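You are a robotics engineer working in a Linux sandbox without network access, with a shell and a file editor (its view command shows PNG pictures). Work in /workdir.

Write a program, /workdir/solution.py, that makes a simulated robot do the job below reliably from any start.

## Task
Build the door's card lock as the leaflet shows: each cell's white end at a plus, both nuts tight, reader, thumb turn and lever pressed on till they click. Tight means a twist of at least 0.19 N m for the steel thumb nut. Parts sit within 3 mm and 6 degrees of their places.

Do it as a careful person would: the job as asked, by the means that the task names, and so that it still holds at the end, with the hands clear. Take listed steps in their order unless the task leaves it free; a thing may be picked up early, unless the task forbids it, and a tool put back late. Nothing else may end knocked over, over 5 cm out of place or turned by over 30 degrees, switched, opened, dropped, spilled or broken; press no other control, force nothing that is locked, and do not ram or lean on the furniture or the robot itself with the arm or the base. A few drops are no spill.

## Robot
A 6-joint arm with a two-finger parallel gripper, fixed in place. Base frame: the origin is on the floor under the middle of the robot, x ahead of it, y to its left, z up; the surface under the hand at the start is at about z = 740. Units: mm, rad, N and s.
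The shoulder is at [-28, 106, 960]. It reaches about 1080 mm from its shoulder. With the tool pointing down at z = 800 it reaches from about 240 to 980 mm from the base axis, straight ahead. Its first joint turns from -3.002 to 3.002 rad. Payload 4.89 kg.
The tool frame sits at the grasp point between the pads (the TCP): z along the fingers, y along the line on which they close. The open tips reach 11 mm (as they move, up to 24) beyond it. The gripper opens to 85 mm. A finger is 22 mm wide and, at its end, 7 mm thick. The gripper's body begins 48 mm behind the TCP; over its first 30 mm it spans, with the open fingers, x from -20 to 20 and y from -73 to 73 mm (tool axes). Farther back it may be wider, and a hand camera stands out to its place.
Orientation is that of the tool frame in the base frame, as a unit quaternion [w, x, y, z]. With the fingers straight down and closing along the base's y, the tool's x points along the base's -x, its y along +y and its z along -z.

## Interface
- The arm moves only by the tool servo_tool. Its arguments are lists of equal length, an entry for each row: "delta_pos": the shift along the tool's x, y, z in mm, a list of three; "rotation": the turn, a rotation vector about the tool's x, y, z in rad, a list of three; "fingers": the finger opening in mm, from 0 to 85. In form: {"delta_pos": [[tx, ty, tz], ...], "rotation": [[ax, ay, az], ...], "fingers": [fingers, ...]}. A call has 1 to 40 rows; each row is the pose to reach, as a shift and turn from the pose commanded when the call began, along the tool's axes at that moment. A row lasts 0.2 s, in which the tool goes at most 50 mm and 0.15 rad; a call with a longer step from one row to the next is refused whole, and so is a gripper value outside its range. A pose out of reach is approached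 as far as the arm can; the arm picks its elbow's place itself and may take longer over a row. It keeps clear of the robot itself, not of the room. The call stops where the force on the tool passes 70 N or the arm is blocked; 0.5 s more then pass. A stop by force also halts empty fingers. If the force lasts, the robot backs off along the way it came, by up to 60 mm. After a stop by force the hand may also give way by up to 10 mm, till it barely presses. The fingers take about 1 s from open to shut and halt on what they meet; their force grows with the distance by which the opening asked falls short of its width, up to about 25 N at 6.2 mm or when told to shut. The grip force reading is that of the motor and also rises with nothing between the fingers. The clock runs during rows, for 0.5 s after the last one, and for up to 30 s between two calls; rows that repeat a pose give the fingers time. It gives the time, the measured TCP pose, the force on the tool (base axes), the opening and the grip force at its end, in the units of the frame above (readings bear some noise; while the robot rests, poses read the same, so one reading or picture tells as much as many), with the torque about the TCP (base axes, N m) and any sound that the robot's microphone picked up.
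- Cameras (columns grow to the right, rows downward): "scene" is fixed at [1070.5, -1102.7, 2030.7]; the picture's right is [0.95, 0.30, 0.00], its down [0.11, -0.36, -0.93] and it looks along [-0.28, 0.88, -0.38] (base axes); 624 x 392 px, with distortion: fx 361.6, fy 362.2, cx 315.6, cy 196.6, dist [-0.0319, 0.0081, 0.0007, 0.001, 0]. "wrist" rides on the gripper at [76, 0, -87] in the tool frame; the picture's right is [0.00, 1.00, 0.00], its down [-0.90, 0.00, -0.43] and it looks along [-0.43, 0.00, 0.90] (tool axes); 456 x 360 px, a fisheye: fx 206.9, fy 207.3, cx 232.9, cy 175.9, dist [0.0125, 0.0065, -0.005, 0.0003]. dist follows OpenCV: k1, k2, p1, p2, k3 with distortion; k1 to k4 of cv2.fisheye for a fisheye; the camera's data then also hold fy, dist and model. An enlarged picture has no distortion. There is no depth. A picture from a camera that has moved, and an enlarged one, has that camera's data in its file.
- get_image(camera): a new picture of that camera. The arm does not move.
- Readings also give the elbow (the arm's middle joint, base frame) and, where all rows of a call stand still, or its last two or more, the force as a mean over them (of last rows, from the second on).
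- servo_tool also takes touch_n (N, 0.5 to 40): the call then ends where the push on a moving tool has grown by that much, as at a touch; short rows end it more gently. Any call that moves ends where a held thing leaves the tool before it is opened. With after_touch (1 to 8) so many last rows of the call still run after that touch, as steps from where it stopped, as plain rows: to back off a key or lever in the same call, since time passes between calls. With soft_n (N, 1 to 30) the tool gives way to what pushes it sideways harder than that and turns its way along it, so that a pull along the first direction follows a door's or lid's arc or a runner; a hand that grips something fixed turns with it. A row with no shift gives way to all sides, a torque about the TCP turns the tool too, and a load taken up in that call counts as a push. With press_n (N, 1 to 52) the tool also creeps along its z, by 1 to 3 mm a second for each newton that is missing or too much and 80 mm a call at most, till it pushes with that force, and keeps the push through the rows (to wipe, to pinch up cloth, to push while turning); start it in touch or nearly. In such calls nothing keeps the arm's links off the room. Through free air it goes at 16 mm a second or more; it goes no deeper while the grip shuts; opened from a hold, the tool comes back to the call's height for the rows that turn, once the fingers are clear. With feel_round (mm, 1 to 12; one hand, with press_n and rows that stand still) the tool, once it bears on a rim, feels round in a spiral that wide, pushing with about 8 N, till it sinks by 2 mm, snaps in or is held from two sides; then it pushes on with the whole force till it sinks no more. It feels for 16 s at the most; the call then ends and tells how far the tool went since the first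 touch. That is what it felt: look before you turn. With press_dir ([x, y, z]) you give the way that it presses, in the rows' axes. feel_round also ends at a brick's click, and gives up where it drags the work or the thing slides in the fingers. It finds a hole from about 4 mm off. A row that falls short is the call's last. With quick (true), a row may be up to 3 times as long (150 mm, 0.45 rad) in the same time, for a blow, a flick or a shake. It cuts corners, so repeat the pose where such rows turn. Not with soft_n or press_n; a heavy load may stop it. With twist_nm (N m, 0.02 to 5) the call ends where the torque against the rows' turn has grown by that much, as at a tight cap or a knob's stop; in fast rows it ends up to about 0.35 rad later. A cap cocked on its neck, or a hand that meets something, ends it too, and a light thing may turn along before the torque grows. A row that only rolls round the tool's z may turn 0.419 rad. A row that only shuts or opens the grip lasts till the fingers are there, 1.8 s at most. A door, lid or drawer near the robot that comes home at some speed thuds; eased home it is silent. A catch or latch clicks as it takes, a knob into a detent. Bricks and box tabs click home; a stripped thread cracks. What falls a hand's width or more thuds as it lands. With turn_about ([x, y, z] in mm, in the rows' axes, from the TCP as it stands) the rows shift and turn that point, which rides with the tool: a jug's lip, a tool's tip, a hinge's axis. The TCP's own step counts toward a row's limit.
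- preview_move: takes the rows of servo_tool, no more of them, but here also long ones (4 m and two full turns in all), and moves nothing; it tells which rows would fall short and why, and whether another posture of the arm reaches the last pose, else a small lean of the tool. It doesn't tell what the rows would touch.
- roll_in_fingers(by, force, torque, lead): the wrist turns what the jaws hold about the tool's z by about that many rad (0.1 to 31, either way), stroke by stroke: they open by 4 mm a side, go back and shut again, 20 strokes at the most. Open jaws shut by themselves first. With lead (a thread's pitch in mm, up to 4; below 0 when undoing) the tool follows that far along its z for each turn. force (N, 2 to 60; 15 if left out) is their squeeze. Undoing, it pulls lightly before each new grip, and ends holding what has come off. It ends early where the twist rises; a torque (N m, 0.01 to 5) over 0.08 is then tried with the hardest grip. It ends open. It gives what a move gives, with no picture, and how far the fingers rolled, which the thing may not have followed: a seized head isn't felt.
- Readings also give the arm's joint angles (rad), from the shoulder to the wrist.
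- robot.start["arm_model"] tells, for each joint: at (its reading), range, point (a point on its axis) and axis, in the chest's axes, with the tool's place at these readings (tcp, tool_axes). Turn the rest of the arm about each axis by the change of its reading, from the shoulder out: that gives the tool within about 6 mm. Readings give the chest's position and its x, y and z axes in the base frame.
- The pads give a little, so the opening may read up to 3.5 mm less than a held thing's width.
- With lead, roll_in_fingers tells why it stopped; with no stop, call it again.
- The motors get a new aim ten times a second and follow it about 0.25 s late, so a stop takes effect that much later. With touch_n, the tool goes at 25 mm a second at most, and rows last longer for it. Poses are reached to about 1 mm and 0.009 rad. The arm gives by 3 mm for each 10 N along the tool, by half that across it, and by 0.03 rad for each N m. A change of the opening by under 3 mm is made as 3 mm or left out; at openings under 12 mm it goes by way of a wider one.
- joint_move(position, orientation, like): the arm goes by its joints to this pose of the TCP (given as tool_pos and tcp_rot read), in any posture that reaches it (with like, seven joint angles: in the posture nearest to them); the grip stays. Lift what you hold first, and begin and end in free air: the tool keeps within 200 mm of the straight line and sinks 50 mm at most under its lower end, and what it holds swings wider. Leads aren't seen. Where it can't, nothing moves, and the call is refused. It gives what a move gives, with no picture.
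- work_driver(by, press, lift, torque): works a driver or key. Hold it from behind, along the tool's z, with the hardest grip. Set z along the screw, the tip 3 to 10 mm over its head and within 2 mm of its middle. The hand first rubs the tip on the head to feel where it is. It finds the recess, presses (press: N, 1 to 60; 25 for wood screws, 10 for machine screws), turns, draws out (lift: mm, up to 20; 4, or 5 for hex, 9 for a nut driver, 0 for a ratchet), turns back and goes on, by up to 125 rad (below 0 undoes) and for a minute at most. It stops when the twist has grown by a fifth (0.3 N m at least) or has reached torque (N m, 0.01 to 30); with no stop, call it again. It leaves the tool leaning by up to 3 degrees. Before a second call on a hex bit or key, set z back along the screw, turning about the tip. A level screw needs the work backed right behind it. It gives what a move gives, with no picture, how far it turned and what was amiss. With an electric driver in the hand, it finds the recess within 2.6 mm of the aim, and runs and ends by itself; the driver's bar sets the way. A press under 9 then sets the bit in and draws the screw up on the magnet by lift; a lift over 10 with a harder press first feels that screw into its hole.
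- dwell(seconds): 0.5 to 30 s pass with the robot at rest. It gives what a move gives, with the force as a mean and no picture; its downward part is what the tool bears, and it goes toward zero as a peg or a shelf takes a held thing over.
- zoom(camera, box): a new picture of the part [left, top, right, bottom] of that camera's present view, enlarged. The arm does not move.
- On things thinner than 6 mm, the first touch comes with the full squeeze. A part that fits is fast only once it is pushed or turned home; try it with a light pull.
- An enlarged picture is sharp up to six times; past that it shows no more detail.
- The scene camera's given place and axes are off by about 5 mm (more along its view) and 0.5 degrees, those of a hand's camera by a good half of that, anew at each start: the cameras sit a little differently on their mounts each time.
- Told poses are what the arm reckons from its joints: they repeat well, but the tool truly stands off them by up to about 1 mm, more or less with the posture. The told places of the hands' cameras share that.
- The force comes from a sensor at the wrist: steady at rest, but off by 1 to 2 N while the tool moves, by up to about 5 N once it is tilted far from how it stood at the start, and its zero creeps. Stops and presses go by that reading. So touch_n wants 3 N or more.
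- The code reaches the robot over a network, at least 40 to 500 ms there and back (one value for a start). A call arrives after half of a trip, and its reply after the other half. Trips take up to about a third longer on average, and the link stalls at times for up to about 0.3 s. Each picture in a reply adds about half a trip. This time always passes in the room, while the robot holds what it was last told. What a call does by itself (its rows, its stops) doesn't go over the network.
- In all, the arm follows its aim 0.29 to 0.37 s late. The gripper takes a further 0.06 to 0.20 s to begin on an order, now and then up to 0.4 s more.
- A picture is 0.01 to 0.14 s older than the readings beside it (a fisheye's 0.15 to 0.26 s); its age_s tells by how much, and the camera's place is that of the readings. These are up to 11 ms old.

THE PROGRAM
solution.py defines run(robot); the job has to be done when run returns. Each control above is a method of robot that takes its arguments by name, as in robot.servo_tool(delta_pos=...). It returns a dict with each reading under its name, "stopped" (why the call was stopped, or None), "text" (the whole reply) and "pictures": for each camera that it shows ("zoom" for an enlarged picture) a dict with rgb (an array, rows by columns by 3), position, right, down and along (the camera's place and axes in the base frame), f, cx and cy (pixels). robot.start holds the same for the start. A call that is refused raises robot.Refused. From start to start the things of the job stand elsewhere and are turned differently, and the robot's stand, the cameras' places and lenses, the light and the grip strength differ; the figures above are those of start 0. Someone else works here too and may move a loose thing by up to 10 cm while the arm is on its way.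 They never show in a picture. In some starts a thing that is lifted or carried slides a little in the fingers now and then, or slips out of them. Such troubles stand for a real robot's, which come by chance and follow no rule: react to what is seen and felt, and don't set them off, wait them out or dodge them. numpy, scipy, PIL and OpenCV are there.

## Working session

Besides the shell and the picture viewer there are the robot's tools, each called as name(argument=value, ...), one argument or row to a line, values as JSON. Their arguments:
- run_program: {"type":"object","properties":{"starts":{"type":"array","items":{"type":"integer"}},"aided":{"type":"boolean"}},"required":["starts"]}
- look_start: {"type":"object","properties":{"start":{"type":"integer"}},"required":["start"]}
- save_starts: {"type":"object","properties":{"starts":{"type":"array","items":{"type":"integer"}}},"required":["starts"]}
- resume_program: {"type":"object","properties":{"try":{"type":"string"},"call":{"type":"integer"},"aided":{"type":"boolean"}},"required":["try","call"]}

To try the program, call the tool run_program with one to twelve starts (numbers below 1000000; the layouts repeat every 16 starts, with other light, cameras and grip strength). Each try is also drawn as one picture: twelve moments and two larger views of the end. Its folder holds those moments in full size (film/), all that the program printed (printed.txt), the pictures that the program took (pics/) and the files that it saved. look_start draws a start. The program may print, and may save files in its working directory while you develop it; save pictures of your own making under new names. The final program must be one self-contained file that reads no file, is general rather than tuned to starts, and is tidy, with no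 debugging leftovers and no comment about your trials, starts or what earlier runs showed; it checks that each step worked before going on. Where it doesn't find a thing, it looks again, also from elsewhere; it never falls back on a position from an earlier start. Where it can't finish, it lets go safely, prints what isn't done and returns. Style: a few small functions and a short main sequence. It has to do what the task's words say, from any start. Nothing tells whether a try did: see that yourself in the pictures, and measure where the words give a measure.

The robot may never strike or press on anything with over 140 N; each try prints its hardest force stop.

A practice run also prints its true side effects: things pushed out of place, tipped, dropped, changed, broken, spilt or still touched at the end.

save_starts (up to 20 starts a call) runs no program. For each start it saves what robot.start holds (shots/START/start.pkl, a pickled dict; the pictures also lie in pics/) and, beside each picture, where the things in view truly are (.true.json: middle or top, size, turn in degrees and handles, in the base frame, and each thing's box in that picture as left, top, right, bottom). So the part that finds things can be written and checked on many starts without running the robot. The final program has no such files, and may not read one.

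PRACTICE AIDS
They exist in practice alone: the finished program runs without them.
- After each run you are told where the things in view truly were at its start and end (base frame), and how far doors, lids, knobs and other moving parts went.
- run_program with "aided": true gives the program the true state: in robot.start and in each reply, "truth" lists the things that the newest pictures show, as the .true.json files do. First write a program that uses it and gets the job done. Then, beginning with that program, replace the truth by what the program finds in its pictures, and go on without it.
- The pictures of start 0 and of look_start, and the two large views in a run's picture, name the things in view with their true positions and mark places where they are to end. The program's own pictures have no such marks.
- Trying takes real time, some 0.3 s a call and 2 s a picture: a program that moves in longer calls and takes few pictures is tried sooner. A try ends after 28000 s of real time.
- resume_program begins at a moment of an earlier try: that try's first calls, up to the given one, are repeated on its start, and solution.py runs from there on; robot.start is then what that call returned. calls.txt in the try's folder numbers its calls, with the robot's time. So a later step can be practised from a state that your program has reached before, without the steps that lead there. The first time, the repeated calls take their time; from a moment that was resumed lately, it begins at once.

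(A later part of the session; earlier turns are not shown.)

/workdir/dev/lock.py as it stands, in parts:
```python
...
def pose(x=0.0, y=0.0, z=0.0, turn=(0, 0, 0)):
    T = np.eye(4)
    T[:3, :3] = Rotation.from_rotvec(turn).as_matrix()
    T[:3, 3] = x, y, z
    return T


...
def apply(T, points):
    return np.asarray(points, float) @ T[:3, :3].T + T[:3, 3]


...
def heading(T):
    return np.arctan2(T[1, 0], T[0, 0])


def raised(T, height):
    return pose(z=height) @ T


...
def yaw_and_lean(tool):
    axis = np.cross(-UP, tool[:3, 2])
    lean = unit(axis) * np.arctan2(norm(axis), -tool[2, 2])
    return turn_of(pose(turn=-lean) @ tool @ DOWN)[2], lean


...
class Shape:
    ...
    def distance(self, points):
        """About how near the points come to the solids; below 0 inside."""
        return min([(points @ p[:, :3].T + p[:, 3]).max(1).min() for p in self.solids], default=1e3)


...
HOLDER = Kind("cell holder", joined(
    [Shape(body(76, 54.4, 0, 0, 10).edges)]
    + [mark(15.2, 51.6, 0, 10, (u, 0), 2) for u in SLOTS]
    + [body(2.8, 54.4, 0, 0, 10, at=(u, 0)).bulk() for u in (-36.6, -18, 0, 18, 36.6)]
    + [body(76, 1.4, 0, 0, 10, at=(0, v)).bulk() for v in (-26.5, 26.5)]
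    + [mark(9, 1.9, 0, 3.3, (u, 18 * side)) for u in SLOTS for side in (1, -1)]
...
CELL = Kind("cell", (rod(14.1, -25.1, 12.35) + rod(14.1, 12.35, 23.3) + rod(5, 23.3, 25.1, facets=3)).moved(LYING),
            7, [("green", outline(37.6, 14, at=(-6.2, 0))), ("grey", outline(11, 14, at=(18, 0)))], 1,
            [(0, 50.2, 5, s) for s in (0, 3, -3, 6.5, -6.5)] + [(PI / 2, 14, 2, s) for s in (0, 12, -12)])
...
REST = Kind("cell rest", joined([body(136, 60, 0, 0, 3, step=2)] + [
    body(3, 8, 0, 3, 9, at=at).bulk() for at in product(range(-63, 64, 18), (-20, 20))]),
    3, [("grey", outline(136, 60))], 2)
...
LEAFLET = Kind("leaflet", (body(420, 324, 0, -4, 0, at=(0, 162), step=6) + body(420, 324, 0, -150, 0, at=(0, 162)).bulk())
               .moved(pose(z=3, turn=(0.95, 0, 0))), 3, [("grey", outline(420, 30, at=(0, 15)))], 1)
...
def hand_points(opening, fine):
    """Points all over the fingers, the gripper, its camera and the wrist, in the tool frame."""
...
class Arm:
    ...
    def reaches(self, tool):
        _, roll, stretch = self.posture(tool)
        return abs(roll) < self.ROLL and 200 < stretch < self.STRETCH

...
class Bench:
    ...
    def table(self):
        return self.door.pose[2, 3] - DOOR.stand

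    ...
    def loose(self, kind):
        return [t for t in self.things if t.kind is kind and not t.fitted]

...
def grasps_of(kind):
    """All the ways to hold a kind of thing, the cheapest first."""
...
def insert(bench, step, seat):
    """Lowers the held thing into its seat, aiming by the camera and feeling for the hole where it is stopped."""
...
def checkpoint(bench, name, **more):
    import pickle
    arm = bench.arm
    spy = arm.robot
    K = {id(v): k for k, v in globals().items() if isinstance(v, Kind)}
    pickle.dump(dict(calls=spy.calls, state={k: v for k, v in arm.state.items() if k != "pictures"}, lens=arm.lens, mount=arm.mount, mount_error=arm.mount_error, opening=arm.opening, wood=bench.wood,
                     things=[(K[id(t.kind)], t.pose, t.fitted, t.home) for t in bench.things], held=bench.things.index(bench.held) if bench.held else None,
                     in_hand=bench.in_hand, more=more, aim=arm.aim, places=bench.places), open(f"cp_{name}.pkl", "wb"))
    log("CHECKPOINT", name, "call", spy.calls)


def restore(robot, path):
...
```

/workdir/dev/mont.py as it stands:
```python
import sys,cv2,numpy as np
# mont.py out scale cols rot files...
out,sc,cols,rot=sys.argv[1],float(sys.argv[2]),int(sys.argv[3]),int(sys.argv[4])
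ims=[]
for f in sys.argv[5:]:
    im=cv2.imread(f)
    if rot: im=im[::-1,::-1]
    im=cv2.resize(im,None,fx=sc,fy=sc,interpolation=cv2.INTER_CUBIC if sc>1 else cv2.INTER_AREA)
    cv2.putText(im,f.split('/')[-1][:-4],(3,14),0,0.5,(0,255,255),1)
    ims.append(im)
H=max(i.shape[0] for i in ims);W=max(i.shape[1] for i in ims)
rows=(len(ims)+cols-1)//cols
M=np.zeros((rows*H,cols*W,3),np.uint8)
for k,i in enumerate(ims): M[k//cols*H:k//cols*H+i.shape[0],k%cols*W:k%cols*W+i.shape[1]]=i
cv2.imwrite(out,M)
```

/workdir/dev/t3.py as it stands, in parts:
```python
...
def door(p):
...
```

run_program(
  starts=[0,1,2,3,4,5],
  aided=true,
)

```text
start 0: the program ran to its end; ended at 428 s after 214 calls; force stops 0; side effects: none; picture: runs/023_start0/film.png
truly, at the start (base frame, mm): long spindle middle [839.0, 435.0, 783.0], turned -40.0 degrees; short spindle middle [872.0, 408.0, 777.0], turned -40.0 degrees; spring cassette middle [783.0, 263.0, 746.0], turned -88.0 degrees; clutch motor middle [646.0, 400.0, 750.0], turned -65.0 degrees; circuit board middle [236.0, 605.0, 746.0], turned -135.0 degrees; cell holder middle [282.0, 666.0, 745.0], turned 112.0 degrees; green cell middle [358.0, 904.0, 747.0], turned 16.0 degrees; green cell middle [354.0, 809.0, 747.0], turned 123.0 degrees; green cell middle [570.0, 846.0, 747.0], turned 82.0 degrees; green cell middle [502.0, 734.0, 750.0], turned 111.0 degrees; lock cover middle [437.0, 435.0, 754.0], turned -43.0 degrees; nylon bush middle [497.0, 591.0, 744.0], turned 138.0 degrees; steel thumb nut middle [438.0, 693.0, 747.0], turned -41.0 degrees; steel thumb nut middle [506.0, 524.0, 747.0], turned -12.0 degrees; card reader middle [698.0, 182.0, 747.0], turned -118.0 degrees; thumb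 turn middle [544.0, 440.0, 754.0], turned 69.0 degrees
truly, at the end (base frame, mm): long spindle middle [680.0, 544.0, 797.0], turned -45.0 degrees; short spindle middle [715.0, 508.0, 791.0], turned -45.0 degrees; spring cassette middle [679.0, 544.0, 796.0], turned -135.0 degrees; clutch motor middle [648.0, 575.0, 793.0], turned -45.0 degrees; circuit board middle [620.0, 604.0, 799.0], turned 135.0 degrees; cell holder middle [575.0, 648.0, 788.0], turned -46.0 degrees; green cell middle [569.0, 655.0, 793.0], turned -136.0 degrees; green cell middle [556.0, 668.0, 793.0], turned 44.0 degrees; green cell middle [570.0, 846.0, 747.0], turned 82.0 degrees; green cell middle [502.0, 734.0, 750.0], turned 111.0 degrees; lock cover middle [437.0, 435.0, 754.0], turned -43.0 degrees; nylon bush middle [497.0, 591.0, 744.0], turned 138.0 degrees; steel thumb nut middle [438.0, 693.0, 747.0], turned -41.0 degrees; steel thumb nut middle [506.0, 524.0, 747.0], turned -12.0 degrees; card reader middle [698.0, 182.0, 747.0], turned -118.0 degrees; thumb turn middle [544.0, 440.0, 754.0], turned 69.0 degrees
cell, try 1: there is no way to take the cell
cell, try 2: there is no way to take the cell
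cell, try 3: there is no way to take the cell
cell, try 4: there is no way to take the cell
cell, try 5: there is no way to take the cell
cell, try 6: there is no way to take the cell

start 1: the program ran to its end; ended at 655 s after 289 calls; force stops 0; side effects: none; picture: runs/023_start1/film.png
truly, at the start (base frame, mm): spring cassette middle [981.0, -301.0, 746.0], turned -25.0 degrees; clutch motor middle [595.0, -348.0, 750.0], turned -160.0 degrees; circuit board middle [618.0, 245.0, 746.0], turned 126.0 degrees; cell holder middle [747.0, 248.0, 745.0], turned -137.0 degrees; green cell middle [1075.0, 277.0, 747.0], turned -175.0 degrees; lock cover middle [636.0, -83.0, 754.0], turned -94.0 degrees; card reader middle [687.0, -332.0, 747.0], turned -126.0 degrees; thumb turn middle [735.0, -79.0, 754.0], turned -95.0 degrees; lever handle middle [832.0, -292.0, 791.0], turned -97.0 degrees
truly, at the end (base frame, mm): spring cassette middle [866.0, -46.0, 796.0], turned 90.0 degrees; clutch motor middle [865.0, -2.0, 793.0], turned 90.0 degrees; circuit board middle [865.0, 38.0, 799.0], turned 90.0 degrees; cell holder middle [865.0, 102.0, 788.0], turned 90.0 degrees; green cell middle [866.0, 94.0, 793.0], turned 1.0 degrees; green cell middle [865.0, 130.0, 793.0], turned 0.0 degrees; green cell middle [1075.0, 277.0, 747.0], turned -175.0 degrees; green cell middle [865.0, 111.0, 793.0], turned 179.0 degrees; lock cover middle [636.0, -83.0, 754.0], turned -94.0 degrees; steel thumb nut middle [775.0, 156.0, 747.0], turned 119.0 degrees; steel thumb nut middle [719.0, 31.0, 747.0], turned -166.0 degrees; card reader middle [687.0, -332.0, 747.0], turned -126.0 degrees; thumb turn middle [735.0, -79.0, 754.0], turned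 -95.0 degrees; lever handle middle [832.0, -292.0, 791.0], turned -97.0 degrees; cell rest middle [862.0, 311.0, 744.0], turned -103.0 degrees; eight button middle [795.0, 490.0, 751.0], turned -90.0 degrees
spring cassette, try 1: the spring cassette is not in the fingers
circuit board, try 1: stopped in row 9: the held thing left the tool; the commanded pose is now the measured one
cell, try 1: there is no way to take the cell
cell, try 2: there is no way to take the cell
cell, try 3: there is no way to take the cell
cell, try 4: there is no way to take the cell
cell, try 5: there is no way to take the cell
cell, try 6: there is no way to take the cell

start 2: the program ran to its end; ended at 1130 s after 402 calls; force stops 0; side effects: none; picture: runs/023_start2/film.png
truly, at the start (base frame, mm): spring cassette middle [649.0, 207.0, 746.0], turned -5.0 degrees; clutch motor middle [987.0, 373.0, 750.0], turned 24.0 degrees; circuit board middle [341.0, 695.0, 746.0], turned 122.0 degrees; cell holder middle [421.0, 528.0, 745.0], turned 118.0 degrees; green cell middle [494.0, 600.0, 747.0], turned -26.0 degrees; green cell middle [564.0, 682.0, 747.0], turned -141.0 degrees; lock cover middle [479.0, 332.0, 754.0], turned -46.0 degrees; nylon bush middle [740.0, 227.0, 744.0], turned -11.0 degrees; steel thumb nut middle [460.0, 446.0, 747.0], turned 150.0 degrees; steel thumb nut middle [581.0, 436.0, 747.0], turned -99.0 degrees; card reader middle [776.0, 121.0, 747.0], turned 14.0 degrees; thumb turn middle [638.0, 329.0, 754.0], turned 69.0 degrees; lever handle middle [898.0, 252.0, 791.0], turned -43.0 degrees; zero button middle [202.0, 682.0, 751.0], turned -32.0 degrees; red service button middle [244.0, 725.0, 751.0], turned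 -43.0 degrees; one button middle [163.0, 721.0, 751.0], turned -49.0 degrees
truly, at the end (base frame, mm): lock cover middle [676.0, 478.0, 795.0], turned -45.0 degrees; nylon bush middle [715.0, 438.0, 813.0], turned -15.0 degrees; steel thumb nut middle [779.0, 374.0, 816.0], turned 105.0 degrees; steel thumb nut middle [572.0, 581.0, 816.0], turned -140.0 degrees; card reader middle [611.0, 543.0, 813.0], turned -45.0 degrees; thumb turn middle [750.0, 402.0, 823.0], turned 135.0 degrees; lever handle middle [679.0, 401.0, 839.0], turned -45.0 degrees; leaflet middle [817.0, 630.0, 873.0], turned -44.0 degrees; spindle block middle [873.0, 289.0, 767.0], turned -42.0 degrees; cell rest middle [485.0, 682.0, 744.0], turned -46.0 degrees
spring cassette, try 1: stopped in row 7: the held thing left the tool; the commanded pose is now the measured one

start 3: the program ran to its end; ended at 1116 s after 404 calls; force stops 0; side effects: none; picture: runs/023_start3/film.png
truly, at the start (base frame, mm): spring cassette middle [739.0, 221.0, 746.0], turned -10.0 degrees; clutch motor middle [654.0, 351.0, 750.0], turned -84.0 degrees; circuit board middle [365.0, 439.0, 746.0], turned 141.0 degrees; cell holder middle [392.0, 569.0, 745.0], turned 14.0 degrees; green cell middle [421.0, 667.0, 747.0], turned 97.0 degrees; lock cover middle [543.0, 332.0, 754.0], turned -43.0 degrees; nylon bush middle [412.0, 348.0, 744.0], turned 69.0 degrees; steel thumb nut middle [509.0, 500.0, 747.0], turned -139.0 degrees; steel thumb nut middle [559.0, 461.0, 747.0], turned -104.0 degrees; card reader middle [684.0, 142.0, 747.0], turned 42.0 degrees; thumb turn middle [701.0, 291.0, 754.0], turned 50.0 degrees; lever handle middle [937.0, 245.0, 791.0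], turned -47.0 degrees; zero button middle [202.0, 682.0, 751.0], turned -32.0 degrees; one button middle [163.0, 721.0, 751.0], turned -49.0 degrees; red service button middle [244.0, 725.0, 751.0], turned -43.0 degrees; five button middle [124.0, 760.0, 751.0], turned -55.0 degrees
truly, at the end (base frame, mm): lock cover middle [676.0, 477.0, 795.0], turned -45.0 degrees; nylon bush middle [715.0, 437.0, 813.0], turned 52.0 degrees; steel thumb nut middle [779.0, 374.0, 816.0], turned -166.0 degrees; steel thumb nut middle [572.0, 581.0, 816.0], turned -139.0 degrees; card reader middle [610.0, 542.0, 813.0], turned -45.0 degrees; thumb turn middle [750.0, 402.0, 823.0], turned 135.0 degrees; lever handle middle [679.0, 402.0, 839.0], turned -45.0 degrees; leaflet middle [823.0, 625.0, 873.0], turned -45.0 degrees; spindle block middle [914.0, 284.0, 767.0], turned -47.0 degrees; cell rest middle [484.0, 682.0, 744.0], turned -45.0 degrees
lock cover, try 1: the lock cover does not sit in its place

start 4: the program ran to its end; ended at 376 s after 175 calls; force stops 0; side effects: none; picture: runs/023_start4/film.png
truly, at the start (base frame, mm): long spindle middle [875.0, 405.0, 783.0], turned -38.0 degrees; spring cassette middle [623.0, 446.0, 746.0], turned 161.0 degrees; clutch motor middle [799.0, 259.0, 750.0], turned -82.0 degrees; circuit board middle [381.0, 574.0, 746.0], turned 116.0 degrees; cell holder middle [280.0, 631.0, 745.0], turned 136.0 degrees; green cell middle [422.0, 860.0, 747.0], turned 163.0 degrees; green cell middle [571.0, 874.0, 747.0], turned 148.0 degrees; green cell middle [494.0, 685.0, 751.0], turned 156.0 degrees; green cell middle [526.0, 770.0, 747.0], turned -114.0 degrees; lock cover middle [532.0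, 412.0, 754.0], turned -44.0 degrees; nylon bush middle [545.0, 281.0, 744.0], turned -169.0 degrees; steel thumb nut middle [477.0, 569.0, 747.0], turned 51.0 degrees; steel thumb nut middle [518.0, 539.0, 747.0], turned 14.0 degrees; card reader middle [708.0, 199.0, 747.0], turned 49.0 degrees; thumb turn middle [722.0, 342.0, 754.0], turned 143.0 degrees; lever handle middle [913.0, 310.0, 791.0], turned -38.0 degrees
truly, at the end (base frame, mm): long spindle middle [715.0, 509.0, 797.0], turned -45.0 degrees; short spindle middle [750.0, 473.0, 791.0], turned 45.0 degrees; spring cassette middle [715.0, 508.0, 796.0], turned 45.0 degrees; clutch motor middle [684.0, 540.0, 793.0], turned 135.0 degrees; circuit board middle [381.0, 574.0, 746.0], turned 116.0 degrees; cell holder middle [545.0, 549.0, 754.0], turned -57.0 degrees; green cell middle [422.0, 860.0, 747.0], turned 163.0 degrees; green cell middle [571.0, 874.0, 747.0], turned 148.0 degrees; green cell middle [494.0, 685.0, 751.0], turned 156.0 degrees; green cell middle [526.0, 770.0, 747.0], turned -114.0 degrees; lock cover middle [532.0, 412.0, 754.0], turned -44.0 degrees; nylon bush middle [545.0, 281.0, 744.0], turned -169.0 degrees; steel thumb nut middle [477.0, 569.0, 747.0], turned 51.0 degrees; steel thumb nut middle [517.0, 538.0, 747.0], turned 14.0 degrees; card reader middle [708.0, 199.0, 747.0], turned 49.0 degrees; thumb turn middle [722.0, 342.0, 754.0], turned 143.0 degrees
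cell holder, try 1: stopped in row 11: the held thing left the tool; the commanded pose is now the measured one
cell holder, try 2: there is no way to take the cell holder
cell holder, try 3: there is no way to take the cell holder
cell holder, try 4: there is no way to take the cell holder
cell holder, try 5: there is no way to take the cell holder
cell holder, try 6: there is no way to take the cell holder

start 5: the program ran to its end; ended at 337 s after 149 calls; force stops 0; side effects: none; picture: runs/023_start5/film.png
truly, at the start (base frame, mm): spring cassette middle [992.0, 403.0, 746.0], turned 98.0 degrees; clutch motor middle [692.0, 363.0, 750.0], turned 65.0 degrees; circuit board middle [472.0, 623.0, 746.0], turned 40.0 degrees; cell holder middle [581.0, 849.0, 745.0], turned 74.0 degrees; green cell middle [436.0, 903.0, 747.0], turned 139.0 degrees; green cell middle [385.0, 606.0, 747.0], turned -105.0 degrees; green cell middle [552.0, 701.0, 747.0], turned 56.0 degrees; lock cover middle [498.0, 404.0, 754.0], turned -45.0 degrees; nylon bush middle [799.0, 252.0, 744.0], turned -48.0 degrees; steel thumb nut middle [530.0, 549.0, 747.0], turned -90.0 degrees; card reader middle [736.0, 170.0, 747.0], turned 6.0 degrees; thumb turn middle [632.0, 395.0, 754.0], turned -89.0 degrees; lever handle middle [880.0, 323.0, 791.0], turned -41.0 degrees; zero button middle [202.0, 753.0, 751.0], turned -32.0 degrees; one button middle [163.0, 792.0, 751.0], turned -49.0 degrees; five button middle [124.0, 831.0, 751.0], turned -55.0 degrees
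truly, at the end (base frame, mm): long spindle middle [715.0, 508.0, 797.0], turned -45.0 degrees; short spindle middle [750.0, 473.0, 791.0], turned -45.0 degrees; spring cassette middle [714.0, 508.0, 796.0], turned 135.0 degrees; clutch motor middle [684.0, 540.0, 793.0], turned -44.0 degrees; circuit board middle [472.0, 623.0, 746.0], turned 40.0 degrees; cell holder middle [581.0, 849.0, 745.0], turned 74.0 degrees; green cell middle [436.0, 903.0, 747.0], turned 139.0 degrees; green cell middle [472.0, 765.0, 751.0], turned 45.0 degrees; green cell middle [385.0, 606.0, 747.0], turned -105.0 degrees; green cell middle [552.0, 701.0, 747.0], turned 56.0 degrees; lock cover middle [498.0, 404.0, 754.0], turned -45.0 degrees; nylon bush middle [799.0, 252.0, 744.0], turned -48.0 degrees; steel thumb nut middle [530.0, 549.0, 747.0], turned -90.0 degrees; steel thumb nut middle [673.0, 443.0, 747.0], turned 32.0 degrees; card reader middle [736.0, 170.0, 747.0], turned 6.0 degrees; thumb turn middle [632.0, 395.0, 754.0], turned -89.0 degrees
cell holder, try 1: there is no way to take the cell holder
cell holder, try 2: there is no way to take the cell holder
cell holder, try 3: there is no way to take the cell holder
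cell holder, try 4: there is no way to take the cell holder
cell holder, try 5: there is no way to take the cell holder
cell holder, try 6: there is no way to take the cell holder
```

```bash
cd /workdir; for s in 0 1 2 3 4 5; do echo "=== $s"; grep -n -e TROUBLE -e RELOC -e slid -e truth -e "feel round" -e CHECKPOINT -e rolled -e pressed -e DONE runs/023_start$s/log.txt | grep -v "CHECKPOINT trouble" | awk '/no way/{n++; if(n>1) next} /truth/{if(n>1) next} {print}' | sed 's/CHECKPOINT /CP/' | cut -c1-210 | awk '/CP/{printf "%s; ", $0; next}{print}' | sed 's/[0-9]*:CP/CP/g; s/ call /@/g'; done
```

```text
=== 0
CP0@38; 61:   feel round
CP1@56; 91:   feel round
CP2@74; CP3@91; CP4@108; 179:   feel round
183:   slid? 0.93 [-0.7   0.18 -0.38] [-0.26  3.08 -1.44]
CP5@132; CP6@150; CP7@167; CP8@190; 304:TROUBLE there is no way to take the cell@192
306:   truth [('cell holder', [575.0, 648.0, 788.0], -46.0, 0), ('green cell', [569.0, 655.0, 793.0], -136.0, 6), ('green cell', [556.0, 668.0, 793.0], 44.0, 7), ('green cell', [570.0, 846.0, 747.0], 82.0, 0), 
CPend@214; === 1
CP0@40; 64:   feel round
CP1@58; CP2@76; 116:   slid? 0.69 [-0.6   0.53  0.94] [ 0.44 -1.71  0.4 ]
120:   slid? 0.83 [-0.2  -0.18  4.04] [-0.3  -1.35  0.37]
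CP3@94; 138:RELOCATE [ 8.2   0.   25.59] lean 0.36 [ 731.15 -168.73  739.8 ]
146:TROUBLE the spring cassette is not in the fingers@102
148:   truth [('spring cassette', [1018.0, -340.0, 746.0], -29.0, 0)]
157:RELOCATE [-9.4   0.   25.91] lean 0.60 [ 731.15 -168.73  739.8 ]
166:   slid? 0.79 [0.98 0.08 0.24] [-0.1   0.48  0.06]
CP4@142; CP5@161; 247:TROUBLE stopped in row 9: the held thing left the tool; the commanded pose is now the measured one@172
249:   truth [('circuit board', [778.0, 109.0, 746.0], 103.0, 0)]
CP6@195; CP7@213; 329:   slid? 0.83 [ 0.95  0.15 -0.22] [-0.26  1.65 -0.47]
CP8@232; 347:RELOCATE [ 9.26 -0.   26.93] lean 0.36 [698.09 201.25 739.8 ]
CP9@265; 395:TROUBLE there is no way to take the cell@267
397:   truth [('cell holder', [865.0, 102.0, 788.0], 90.0, 0), ('green cell', [866.0, 94.0, 793.0], 1.0, 27), ('green cell', [865.0, 130.0, 793.0], 0.0, 7), ('green cell', [1075.0, 277.0, 747.0], -175.0, 0), ('
CPend@289; === 2
CP0@38; CP1@57; CP2@75; 107:RELOCATE [12.01  0.   32.26] lean 0.48 [689.35 278.82 739.3 ]
CP3@109; 164:TROUBLE stopped in row 7: the held thing left the tool; the commanded pose is now the measured one@119
166:   truth [('spring cassette', [671.0, 284.0, 746.0], -22.0, 0)]
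170:   slid? 0.10 [-0.02  0.09  0.46] [-0.52 -0.16 -0.18]
CP4@146; CP5@165; CP6@182; CP7@199; CP8@216; CP9@234; 354:RELOCATE [12.  -0.  26.6] lean 0.00 [400.41 571.05 739.3 ]
CP10@271; 427:   feel round
CP11@289; 461:   rolled 2.70 : 18.151 strokes: 7
462:   rolled 5.30 : 15.708 strokes: 6
463:   rolled 6.20 : 4.625 strokes: 4 stopped: the twist at the wrist rose to the torque asked for
CP12@308; 487:   feel round
493:   rolled 1.80 : 18.5 strokes: 7
494:   rolled 3.30 : 15.708 strokes: 6
495:   rolled 2.90 : 4.171 strokes: 4 stopped: the twist at the wrist rose to the torque asked for
CP13@328; CP14@345; 552:   pressed 14 1 [ 0.03  0.29 -0.07] [0.0, 0.8, 0.6]
CP15@363; 583:   pressed 14 0 [-0.43 -0.41  1.94] [-1.0, 0.8, 1.7]
585:   pressed 19 1 [-0.11 -0.09  0.74] [-4.3, -1.0, 1.5]
CP16@382; 615:   pressed 14 0 [0.09 0.29 1.37] [-0.6, 0.1, 2.0]
617:   pressed 19 1 [ 0.13 -0.1   0.27] [-1.7, -0.3, 0.7]
623:ALL DONE
CPend@402; === 3
CP0@41; CP1@58; 95:   feel round
CP2@79; CP3@97; CP4@114; CP5@131; CP6@148; CP7@166; CP8@188; CP9@205; 322:RELOCATE [10.16 -0.   27.01] lean 0.48 [424.9  559.99 739.7 ]
CP10@238; 385:   feel round
397:   feel round
424:TROUBLE the lock cover does not sit in its place@270
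426:   truth [('lock cover', [676.0, 478.0, 795.0], -45.0, 0)]
CP11@289; 476:   feel round
482:   rolled 2.50 : 18.151 strokes: 7
483:   rolled 4.70 : 15.708 strokes: 6
484:   rolled 6.10 : 4.695 strokes: 4 stopped: the twist at the wrist rose to the torque asked for
CP12@309; 508:   feel round
514:   rolled 3.20 : 18.5 strokes: 7
515:   rolled 5.30 : 15.708 strokes: 6
516:   rolled 5.80 : 3.56 strokes: 4 stopped: the twist at the wrist rose to the torque asked for
CP13@329; CP14@346; 573:   pressed 14 1 [ 0.39 -0.09  0.24] [-0.3, -0.6, -0.1]
CP15@364; 603:   pressed 14 0 [-0.21 -0.55  1.66] [-0.7, -0.2, 1.4]
605:   pressed 19 1 [ 0.18 -0.45  0.26] [-3.0, -0.2, 1.2]
CP16@383; 636:   pressed 14 0 [ 0.37 -0.04  1.58] [-0.8, -0.1, 1.2]
638:   pressed 19 1 [-0.34 -0.02  0.09] [-6.3, -0.6, 17.3]
644:ALL DONE
CPend@404; === 4
CP0@38; CP1@55; CP2@75; CP3@93; CP4@112; 176:TROUBLE stopped in row 11: the held thing left the tool; the commanded pose is now the measured one@124
178:   truth [('cell holder', [545.0, 549.0, 754.0], -57.0, 19)]
183:   slid? 0.04 [ 0.56 -0.09 -0.16] [ 0.52  0.66 -1.4 ]
208:TROUBLE there is no way to take the cell holder@157
210:   truth [('cell holder', [545.0, 549.0, 754.0], -57.0, 19)]
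CPend@175; === 5
CP0@40; CP1@57; CP2@74; CP3@92; 131:RELOCATE [-9.4  -0.   25.91] lean 0.60 [713.   265.26 739.7 ]
CP4@125; 177:TROUBLE there is no way to take the cell holder@127
179:   truth [('cell holder', [581.0, 849.0, 745.0], 74.0, 0)]
CPend@149; 
```

```bash
cd /workdir && for p in "1 166 178" "2 113 124" "4 116 130"; do set -- $p; echo "== $1"; awk -v a=$2 -v b=$3 '$1>=a && $1<=b' runs/023_start$1/texts.txt | grep -v zoom | cut -c1-200; awk -v a=$2 -v b=$3 '$1>=a && $1<=b {printf "%s:%s ", $1,$2}' runs/023_start$1/calls.txt; echo; done; sed -n 103,150p runs/023_start1/log.txt | grep -v resid | cut -c1-200
```

```text
== 1
167 servo_tool [] [619.0, 246.7, 782.3] [-0.3, 0.1, 0.0] [0.0, -0.04, 0.02] 24.8 
168 servo_tool [('touch_n', 5)] [618.6, 246.9, 767.9] [0.0, 0.1, 0.1] [-0.01, -0.01, 0.0] 24.8 
169 servo_tool [] [618.5, 246.8, 767.9] [0.1, 0.3, 0.4] [-0.05, 0.02, 0.01] 16.0 
170 servo_tool [] [618.7, 246.6, 807.3] [0.1, 0.5, -0.5] [-0.08, 0.01, 0.01] 16.0 
172 servo_tool [] [836.4, 64.3, 843.5] [-0.5, 0.7, -0.1] [-0.11, -0.08, -0.01] 0.0 stopped in row 9: the held thing left the tool; the commanded pose is now the measured one
173 servo_tool [] [836.0, 64.5, 843.1] [-0.5, 0.6, 0.5] [-0.09, -0.06, 0.0] 5.9 
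174 servo_tool [] [836.9, 64.2, 888.2] [0.0, 0.1, -0.4] [-0.02, 0.0, 0.0] 5.9 
175 servo_tool [] [915.7, 70.4, 913.7] [-0.7, 0.5, 0.0] [-0.08, -0.09, 0.0] 5.9 
177 servo_tool [] [883.2, 66.6, 1086.0] [0.1, 0.0, -0.1] [0.02, 0.01, -0.01] 5.9 
166:407.7 167:409.7 168:411.9 169:414.1 170:416.0 171:416.4 172:419.5 173:421.3 174:423.2 175:425.7 176:426.0 177:429.4 178:429.8 
== 2
114 servo_tool [] [648.8, 206.9, 781.7] [-0.1, 0.4, 0.6] [-0.06, -0.05, -0.01] 50.7 
115 servo_tool [('touch_n', 5)] [649.2, 207.2, 764.1] [-0.8, 0.1, 0.5] [0.0, -0.13, -0.02] 50.7 
116 servo_tool [] [649.2, 207.2, 764.2] [-0.6, -0.1, 0.9] [0.03, -0.11, -0.02] 42.0 
117 servo_tool [] [648.7, 207.1, 804.0] [-0.2, 0.7, -0.5] [-0.13, -0.04, -0.03] 42.0 
119 servo_tool [] [694.1, 367.4, 869.8] [-0.9, 0.1, 0.6] [0.01, -0.14, 0.0] 6.5 heard: thud | stopped in row 7: the held thing left the tool; the commanded pose is now the measured one
120 servo_tool [] [694.2, 367.3, 899.5] [-0.5, 0.3, 0.3] [-0.04, -0.06, -0.04] 0.0 
121 servo_tool [] [648.9, 206.6, 777.3] [-0.3, -0.8, 0.3] [0.09, -0.06, 0.0] 0.0 
123 servo_tool [('touch_n', 4)] [648.8, 206.5, 763.8] [0.1, 0.0, 0.5] [0.0, -0.02, 0.02] 0.0 stopped in row 7: the force on the tool changed by as much as was asked; the commanded pose now lies on the
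124 servo_tool [] [648.8, 206.4, 764.1] [-0.2, -0.2, 0.9] [-0.05, -0.05, 0.0] 6.1 
113:253.5 114:255.2 115:257.4 116:259.1 117:260.9 118:261.0 119:263.3 120:265.1 121:267.9 122:268.0 123:270.2 124:271.7 
== 4
116 servo_tool [] [280.8, 631.7, 785.7] [0.2, 0.2, 0.1] [-0.03, 0.03, 0.0] 63.6 
118 servo_tool [] [280.5, 631.6, 777.5] [0.1, 0.0, 0.1] [0.0, 0.02, 0.0] 63.6 
119 servo_tool [('touch_n', 5)] [280.9, 632.1, 764.8] [0.6, 0.0, 0.3] [-0.01, 0.09, 0.01] 63.6 
120 servo_tool [] [281.0, 632.2, 765.0] [0.3, 0.8, 2.8] [-0.09, 0.07, 0.01] 54.3 
121 servo_tool [] [280.2, 631.6, 803.8] [0.0, -0.1, -0.6] [0.0, 0.01, -0.01] 54.3 
123 servo_tool [] [486.4, 619.6, 869.8] [0.0, -0.1, -0.3] [0.0, 0.0, -0.01] 54.3 
124 servo_tool [] [594.3, 613.4, 869.2] [0.3, -0.2, 0.0] [0.01, 0.04, -0.01] 12.7 stopped in row 11: the held thing left the tool; the commanded pose is now the measured one
125 servo_tool [] [594.1, 613.3, 899.2] [0.1, -0.4, -0.7] [0.05, 0.01, -0.01] 0.0 
126 servo_tool [] [369.3, 626.4, 836.7] [0.7, 0.1, -0.1] [-0.02, 0.1, 0.0] 0.0 
127 servo_tool [] [279.1, 630.7, 778.4] [0.4, -0.1, 0.2] [0.0, 0.05, 0.0] 0.0 
129 servo_tool [('touch_n', 4)] [279.4, 631.0, 763.7] [0.3, -0.1, 0.5] [-0.01, 0.04, 0.0] 0.0 stopped in row 7: the force on the tool changed by as much as was asked; the commanded pose now lies on th
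130 servo_tool [] [279.3, 631.1, 764.0] [0.1, 0.2, 1.1] [0.03, 0.02, 0.0] 6.1 
116:264.4 117:264.5 118:266.1 119:268.0 120:269.7 121:271.4 122:271.5 123:277.1 124:279.9 125:281.6 126:286.6 127:289.8 128:289.8 129:292.1 130:293.6 
cpu 62.67 1667.28
CHECKPOINT 2 call 76
inspect clutch motor 0.93 [-0.14  0.57  0.18]
grasp [ 0.    0.   31.64] lean 0.00 cost 0.25
pregrasp clutch motor 0.94 [-0.06  0.85 -0.25] z -0.05 tilt 0.05
   grip 40.00 40 [0.1, 0.3, 0.1] [-0.22 -0.31 -0.31]
   hold 0.59 [-0.26  0.56 -0.08] [-0.04 -0.31 -0.03] 40.00
   slid? 0.69 [-0.6   0.53  0.94] [ 0.44 -1.71  0.4 ]
   hold 0.48 [ 0.93 -0.21  0.28] [0.13 0.19 0.5 ] 40.00
   slid? 0.83 [-0.2  -0.18  4.04] [-0.3  -1.35  0.37]
   drift 0.83 [ 0.2  -0.18 -0.02] 0.05
   miss [ 0.39  0.38 10.11] [ 0.52 -0.07 -0.32] [0.2, -0.2, 0.0] 238.70
   miss [ 0.64  0.73 -0.79] [ 0.44 -0.16 -0.32] [0.4, -0.5, 1.2] 241.40
   miss [ 0.64  0.73 -0.79] [ 0.44 -0.16 -0.32] [0.4, -0.5, 1.2] 241.40
   hold 0.84 [-0.05  0.04  0.02] [ 0.03 -0.01 -0.01] 40.00
   drift 0.82 [ 0.33 -0.11  0.17] 0.05
   height -0.83
   drift 0.88 [ 0.33 -0.02 -0.04] 0.06
   verify 0.82 [-0.41  0.24  0.08] [ 0.35 -0.48 -0.04] 0.30
cpu 64.13 1693.21
CHECKPOINT 3 call 94
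inspect spring cassette 0.78 [-0.87 -0.62  0.06]
RELOCATE [ 8.2   0.   25.59] lean 0.36 [ 731.15 -168.73  739.8 ]
pregrasp spring cassette 0.87 [-0.03 -0.18  0.39] z 0.42 tilt 0.02
   grip 0.00 42 [0.2, -0.3, 1.4] [ 0.11  0.16 -0.09]
TROUBLE the spring cassette is not in the fingers call 102
CHECKPOINT trouble102 call 102
   truth [('spring cassette', [1018.0, -340.0, 746.0], -29.0, 0)]
```

```bash
cd /workdir && sed -n 368,428p runs/023_start3/log.txt | grep -v resid | cut -c1-200; echo; sed -n 476,500p runs/023_start2/log.txt | grep -v resid | cut -c1-200; ls runs/023_start4/pics | grep png | tail -22 | tr '\n' ' '
```

```text
inspect lock cover 0.83 [ 0.93  0.6  -0.03]
grasp [ 0.   0.  23.7] lean 0.00 cost 0.24
pregrasp lock cover 0.98 [-0.86  0.16  0.  ] z 0.07 tilt 0.25
   grip 66.10 66 [0.1, 0.8, 1.0] [-0.12  0.12 -0.03]
   hold 0.94 [-0.29  0.09  0.21] [0.01 0.09 0.04] 66.10
   hold 0.89 [ 0.1  -0.01  0.07] [0.05 0.05 0.04] 66.10
   drift 0.00 [-0.  0.  0.] -0.00
   miss [ 0.16  0.57 31.59] [0.03 0.06 0.04] [0.4, 0.6, -2.2] 479.80
   miss [0.   0.76 9.99] [-0.03 -0.09  0.04] [-0.1, 0.6, -1.7] 484.10
   feel round
   miss [ 1.55 -0.04  0.11] [ 0.61 -1.93 -0.37] [-0.7, 1.0, -1.2] 489.10
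   hold 0.80 [-0.81  0.08 -0.15] [-0.3   0.56  0.3 ] 66.10
   drift 1.00 [ 0.   -0.03 -0.28] 0.01
   height 4.97
   miss [2.12 0.2  0.57] [ 0.91 -1.37 -0.67] [-0.7, 1.0, -1.2] 489.10
   miss [ 0.29 -0.18 31.84] [-0.03 -0.02 -0.02] [0.3, 0.7, -2.5] 493.80
   miss [0.29 0.1  9.94] [-0.03 -0.02  0.09] [0.5, 0.4, -1.6] 497.80
   feel round
   miss [ 0.19  0.89 -0.15] [ 0.18 -0.81 -0.52] [-0.3, -3.7, 3.2] 515.70
   hold 0.79 [ 0.43  0.02 -0.13] [-0.22 -0.09 -0.18] 66.10
   drift 1.00 [ 0.   -0.01 -0.38] 0.01
   height 2.86
   miss [-0.21  0.98  0.07] [ 0.39 -0.9  -0.34] [-0.3, -3.7, 3.2] 515.70
   miss [ 0.02  0.36 32.56] [ 0.27  0.29 -0.34] [0.0, 0.3, -2.6] 519.80
   miss [0.15 0.99 0.36] [ 0.24 -0.23 -0.23] [-0.7, 0.4, -0.6] 525.30
   miss [0.15 0.99 0.36] [ 0.24 -0.23 -0.23] [-0.7, 0.4, -0.6] 525.30
   hold 0.99 [ 0.33 -0.1  -0.29] [ 0.1   0.21 -0.31] 66.10
   drift 1.00 [-0.    0.35 -0.18] -0.00
   height 0.57
   drift 0.91 [ 1.02 -0.03 -0.05] -0.00
   verify 0.97 [-1.13  0.42  0.84] [-0.92 -0.23 -0.01] 2.02
   drift 0.81 [ 0.8  -0.48  0.05] 0.03
   verify 0.93 [-0.93  0.45  0.81] [-0.8  -0.48 -0.03] 2.62
   drift 0.77 [0.72 0.39 0.1 ] -0.01
   verify 0.91 [-0.73  0.48  0.85] [-0.67 -0.74 -0.04] 3.33
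TROUBLE the lock cover does not sit in its place call 270
CHECKPOINT trouble270 call 270
   truth [('lock cover', [676.0, 478.0, 795.0], -45.0, 0)]

   grip 26.00 26.50 [-0.8, -0.7, 0.3] [-0.01 -0.08 -0.35]
   hold 0.99 [ 0.14 -0.08 -0.14] [ 0.18 -0.04 -0.11] 26.00
   hold 0.96 [ 0.05  0.04 -0.1 ] [-0.05 -0.06 -0.03] 26.00
   drift 0.85 [-0.02  0.31 -0.09] -0.07
   miss [ 0.36  0.97 16.25] [-0.04  0.03  0.18] [-1.2, 0.1, -0.1] 799.50
   miss [ 0.29  0.76 12.65] [-0.04  0.03  0.18] [-1.2, 0.0, -0.5] 801.30
   feel round
   miss [0.33 0.39 6.35] [ 0.78  0.08 -2.4 ] [-0.8, 0.7, 0.6] 807.80
   hold 0.92 [0.46 0.09 0.03] [ 0.19  0.22 -3.21] 25.30
   drift 0.93 [ 0.15  0.03 -0.13] -0.04
   height 6.44
   rolled 1.80 : 18.5 strokes: 7
   rolled 3.30 : 15.708 strokes: 6
   rolled 2.90 : 4.171 strokes: 4 stopped: the twist at the wrist rose to the torque asked for
   drift 0.87 [ 0.05  0.33 -0.24] -0.06
   verify 0.77 [ 0.06 -0.25  0.57] [ 0.08  0.03 -0.21] 0.59
cpu 117.05 2417.80
CHECKPOINT 13 call 328
136_zoom.png 138_zoom.png 142_zoom.png 147_zoom.png 154_zoom.png 160_zoom.png 162_zoom.png 164_zoom.png 167_zoom.png 169_zoom.png 171_zoom.png 173_zoom.png 176_zoom.png 178_zoom.png 180_zoom.png 182_zoom.png 184_zoom.png 186_zoom.png 191_zoom.png 195_zoom.png 199_zoom.png 204_zoom.png 
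```

```bash
cd /workdir
cat > dev/t11.py <<'EOF'
import sys,time,glob; sys.path.insert(0,'/workdir/dev')
from lock import *
np.set_printoptions(precision=2,suppress=True,linewidth=200)
class R: start={}; Refused=Exception
for run,cp,k in (('023_start0','trouble192',CELL),('023_start1','trouble267',CELL),('023_start5','trouble127',HOLDER)):
    b,_=restore(R,f'/workdir/runs/{run}/cp_{cp}.pkl')
    D=inv(b.door.pose)
    print(run,'axis in door',apply(D,[60,0,790]),[(t.kind.name,apply(D,t.pose[:3,3]).round(),round(np.degrees(heading(D@t.pose)))) for t in b.things if t.kind in (LEAFLET,REST)])
    for th in b.loose(k):
        print(' ',apply(D,th.middle),np.degrees(heading(D@th.pose)),'r',norm((th.middle-b.arm.AXIS)[:2]))
        out=[]
        for g in grasps_of(k):
            tool=th.pose@g.tool; pts=apply(tool,hand_points(g.width+9,3))
            if b.arm.reaches(tool):
                out.append((round(g.width),round(norm(yaw_and_lean(tool)[1]),2),b.arm.reaches(raised(tool,100)),round(pts[:,2].min()-b.table,1),min([(round(t.kind.shape.distance(apply(inv(t.pose),pts)),1),t.kind.name) for t in b.things if t is not th])))
        print('   ',len(out),sorted(set(out),key=lambda o:-min(o[3],o[4][0]))[:6])
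EOF
python dev/t11.py; python dev/mont.py pics/m.png 0.8 3 1 $(ls runs/023_start0/pics/*_zoom.png | sort -V| tail -1) $(ls runs/023_start1/pics/*_zoom.png | sort -V| tail -1) $(ls runs/023_start5/pics/*_zoom.png | sort -V| tail -1) runs/023_start4/pics/{162,164,204}_zoom.png
```

```text
023_start0 axis in door [   3.71 -823.     -0.13] [('leaflet', array([ 56., 107., -50.]), 4), ('cell rest', array([-283.,   18.,  -50.]), 0)]
  [-235.68  136.91  -42.93] 126.76421987879674 r 989.302219078485
    44 [(14, np.float64(0.36), np.False_, np.float64(2.4), (np.float64(-3.5), 'leaflet')), (14, np.float64(0.36), np.False_, np.float64(3.9), (np.float64(-3.5), 'leaflet')), (14, np.float64(0.48), np.True_, np.float64(-0.8), (np.float64(-3.6), 'leaflet')), (14, np.float64(0.48), np.True_, np.float64(3.8), (np.float64(-3.6), 'leaflet')), (14, np.float64(0.48), np.True_, np.float64(2.3), (np.float64(-4.1), 'leaflet')), (14, np.float64(0.36), np.True_, np.float64(-1.2), (np.float64(-4.2), 'leaflet'))]
  [-205.77    8.8   -43.27] 155.82116504008255 r 857.7672389579692
    300 [(14, np.float64(0.17), np.True_, np.float64(3.8), (np.float64(0.6), 'cell rest')), (14, np.float64(0.29), np.False_, np.float64(3.7), (np.float64(0.4), 'cell rest')), (14, np.float64(0.17), np.True_, np.float64(2.3), (np.float64(-0.7), 'cell rest')), (14, np.float64(0.29), np.False_, np.float64(2.2), (np.float64(-0.7), 'cell rest')), (14, np.float64(0.19), np.True_, np.float64(3.8), (np.float64(-1.0), 'cell rest')), (14, np.float64(0.19), np.True_, np.float64(2.3), (np.float64(-1.1), 'cell rest'))]
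023_start1 axis in door [   9.59 -806.09    0.28] [('leaflet', array([ 18., 122., -50.]), 1), ('cell rest', array([-301.,   -2.,  -50.]), 167)]
  [-266.97  210.43  -42.94] -85.24296654668719 r 1053.4774330768985
    4 [(14, np.float64(0.72), np.True_, np.float64(3.7), (np.float64(-2.9), 'leaflet')), (14, np.float64(0.72), np.True_, np.float64(2.2), (np.float64(-2.9), 'leaflet')), (14, np.float64(0.72), np.True_, np.float64(-2.9), (np.float64(-2.4), 'leaflet')), (14, np.float64(0.72), np.True_, np.float64(-4.4), (np.float64(-3.0), 'leaflet'))]
023_start5 axis in door [ -47.24 -821.63    0.03] [('leaflet', array([ -1.,  94., -50.]), -2), ('cell rest', array([-281.,   10.,  -50.]), 0)]
  [-279.8   146.16  -44.98] 118.93279657970237 r 995.3312626937804
    12 [(54, np.float64(0.6), np.True_, np.float64(5.6), (np.float64(-5.2), 'leaflet')), (54, np.float64(0.6), np.True_, np.float64(7.1), (np.float64(-5.2), 'leaflet')), (54, np.float64(0.48), np.True_, np.float64(5.7), (np.float64(-5.4), 'leaflet')), (54, np.float64(0.48), np.True_, np.float64(7.2), (np.float64(-5.4), 'leaflet')), (54, np.float64(0.72), np.True_, np.float64(6.9), (np.float64(-7.6), 'leaflet')), (54, np.float64(0.72), np.True_, np.float64(5.4), (np.float64(-7.6), 'leaflet'))]
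```

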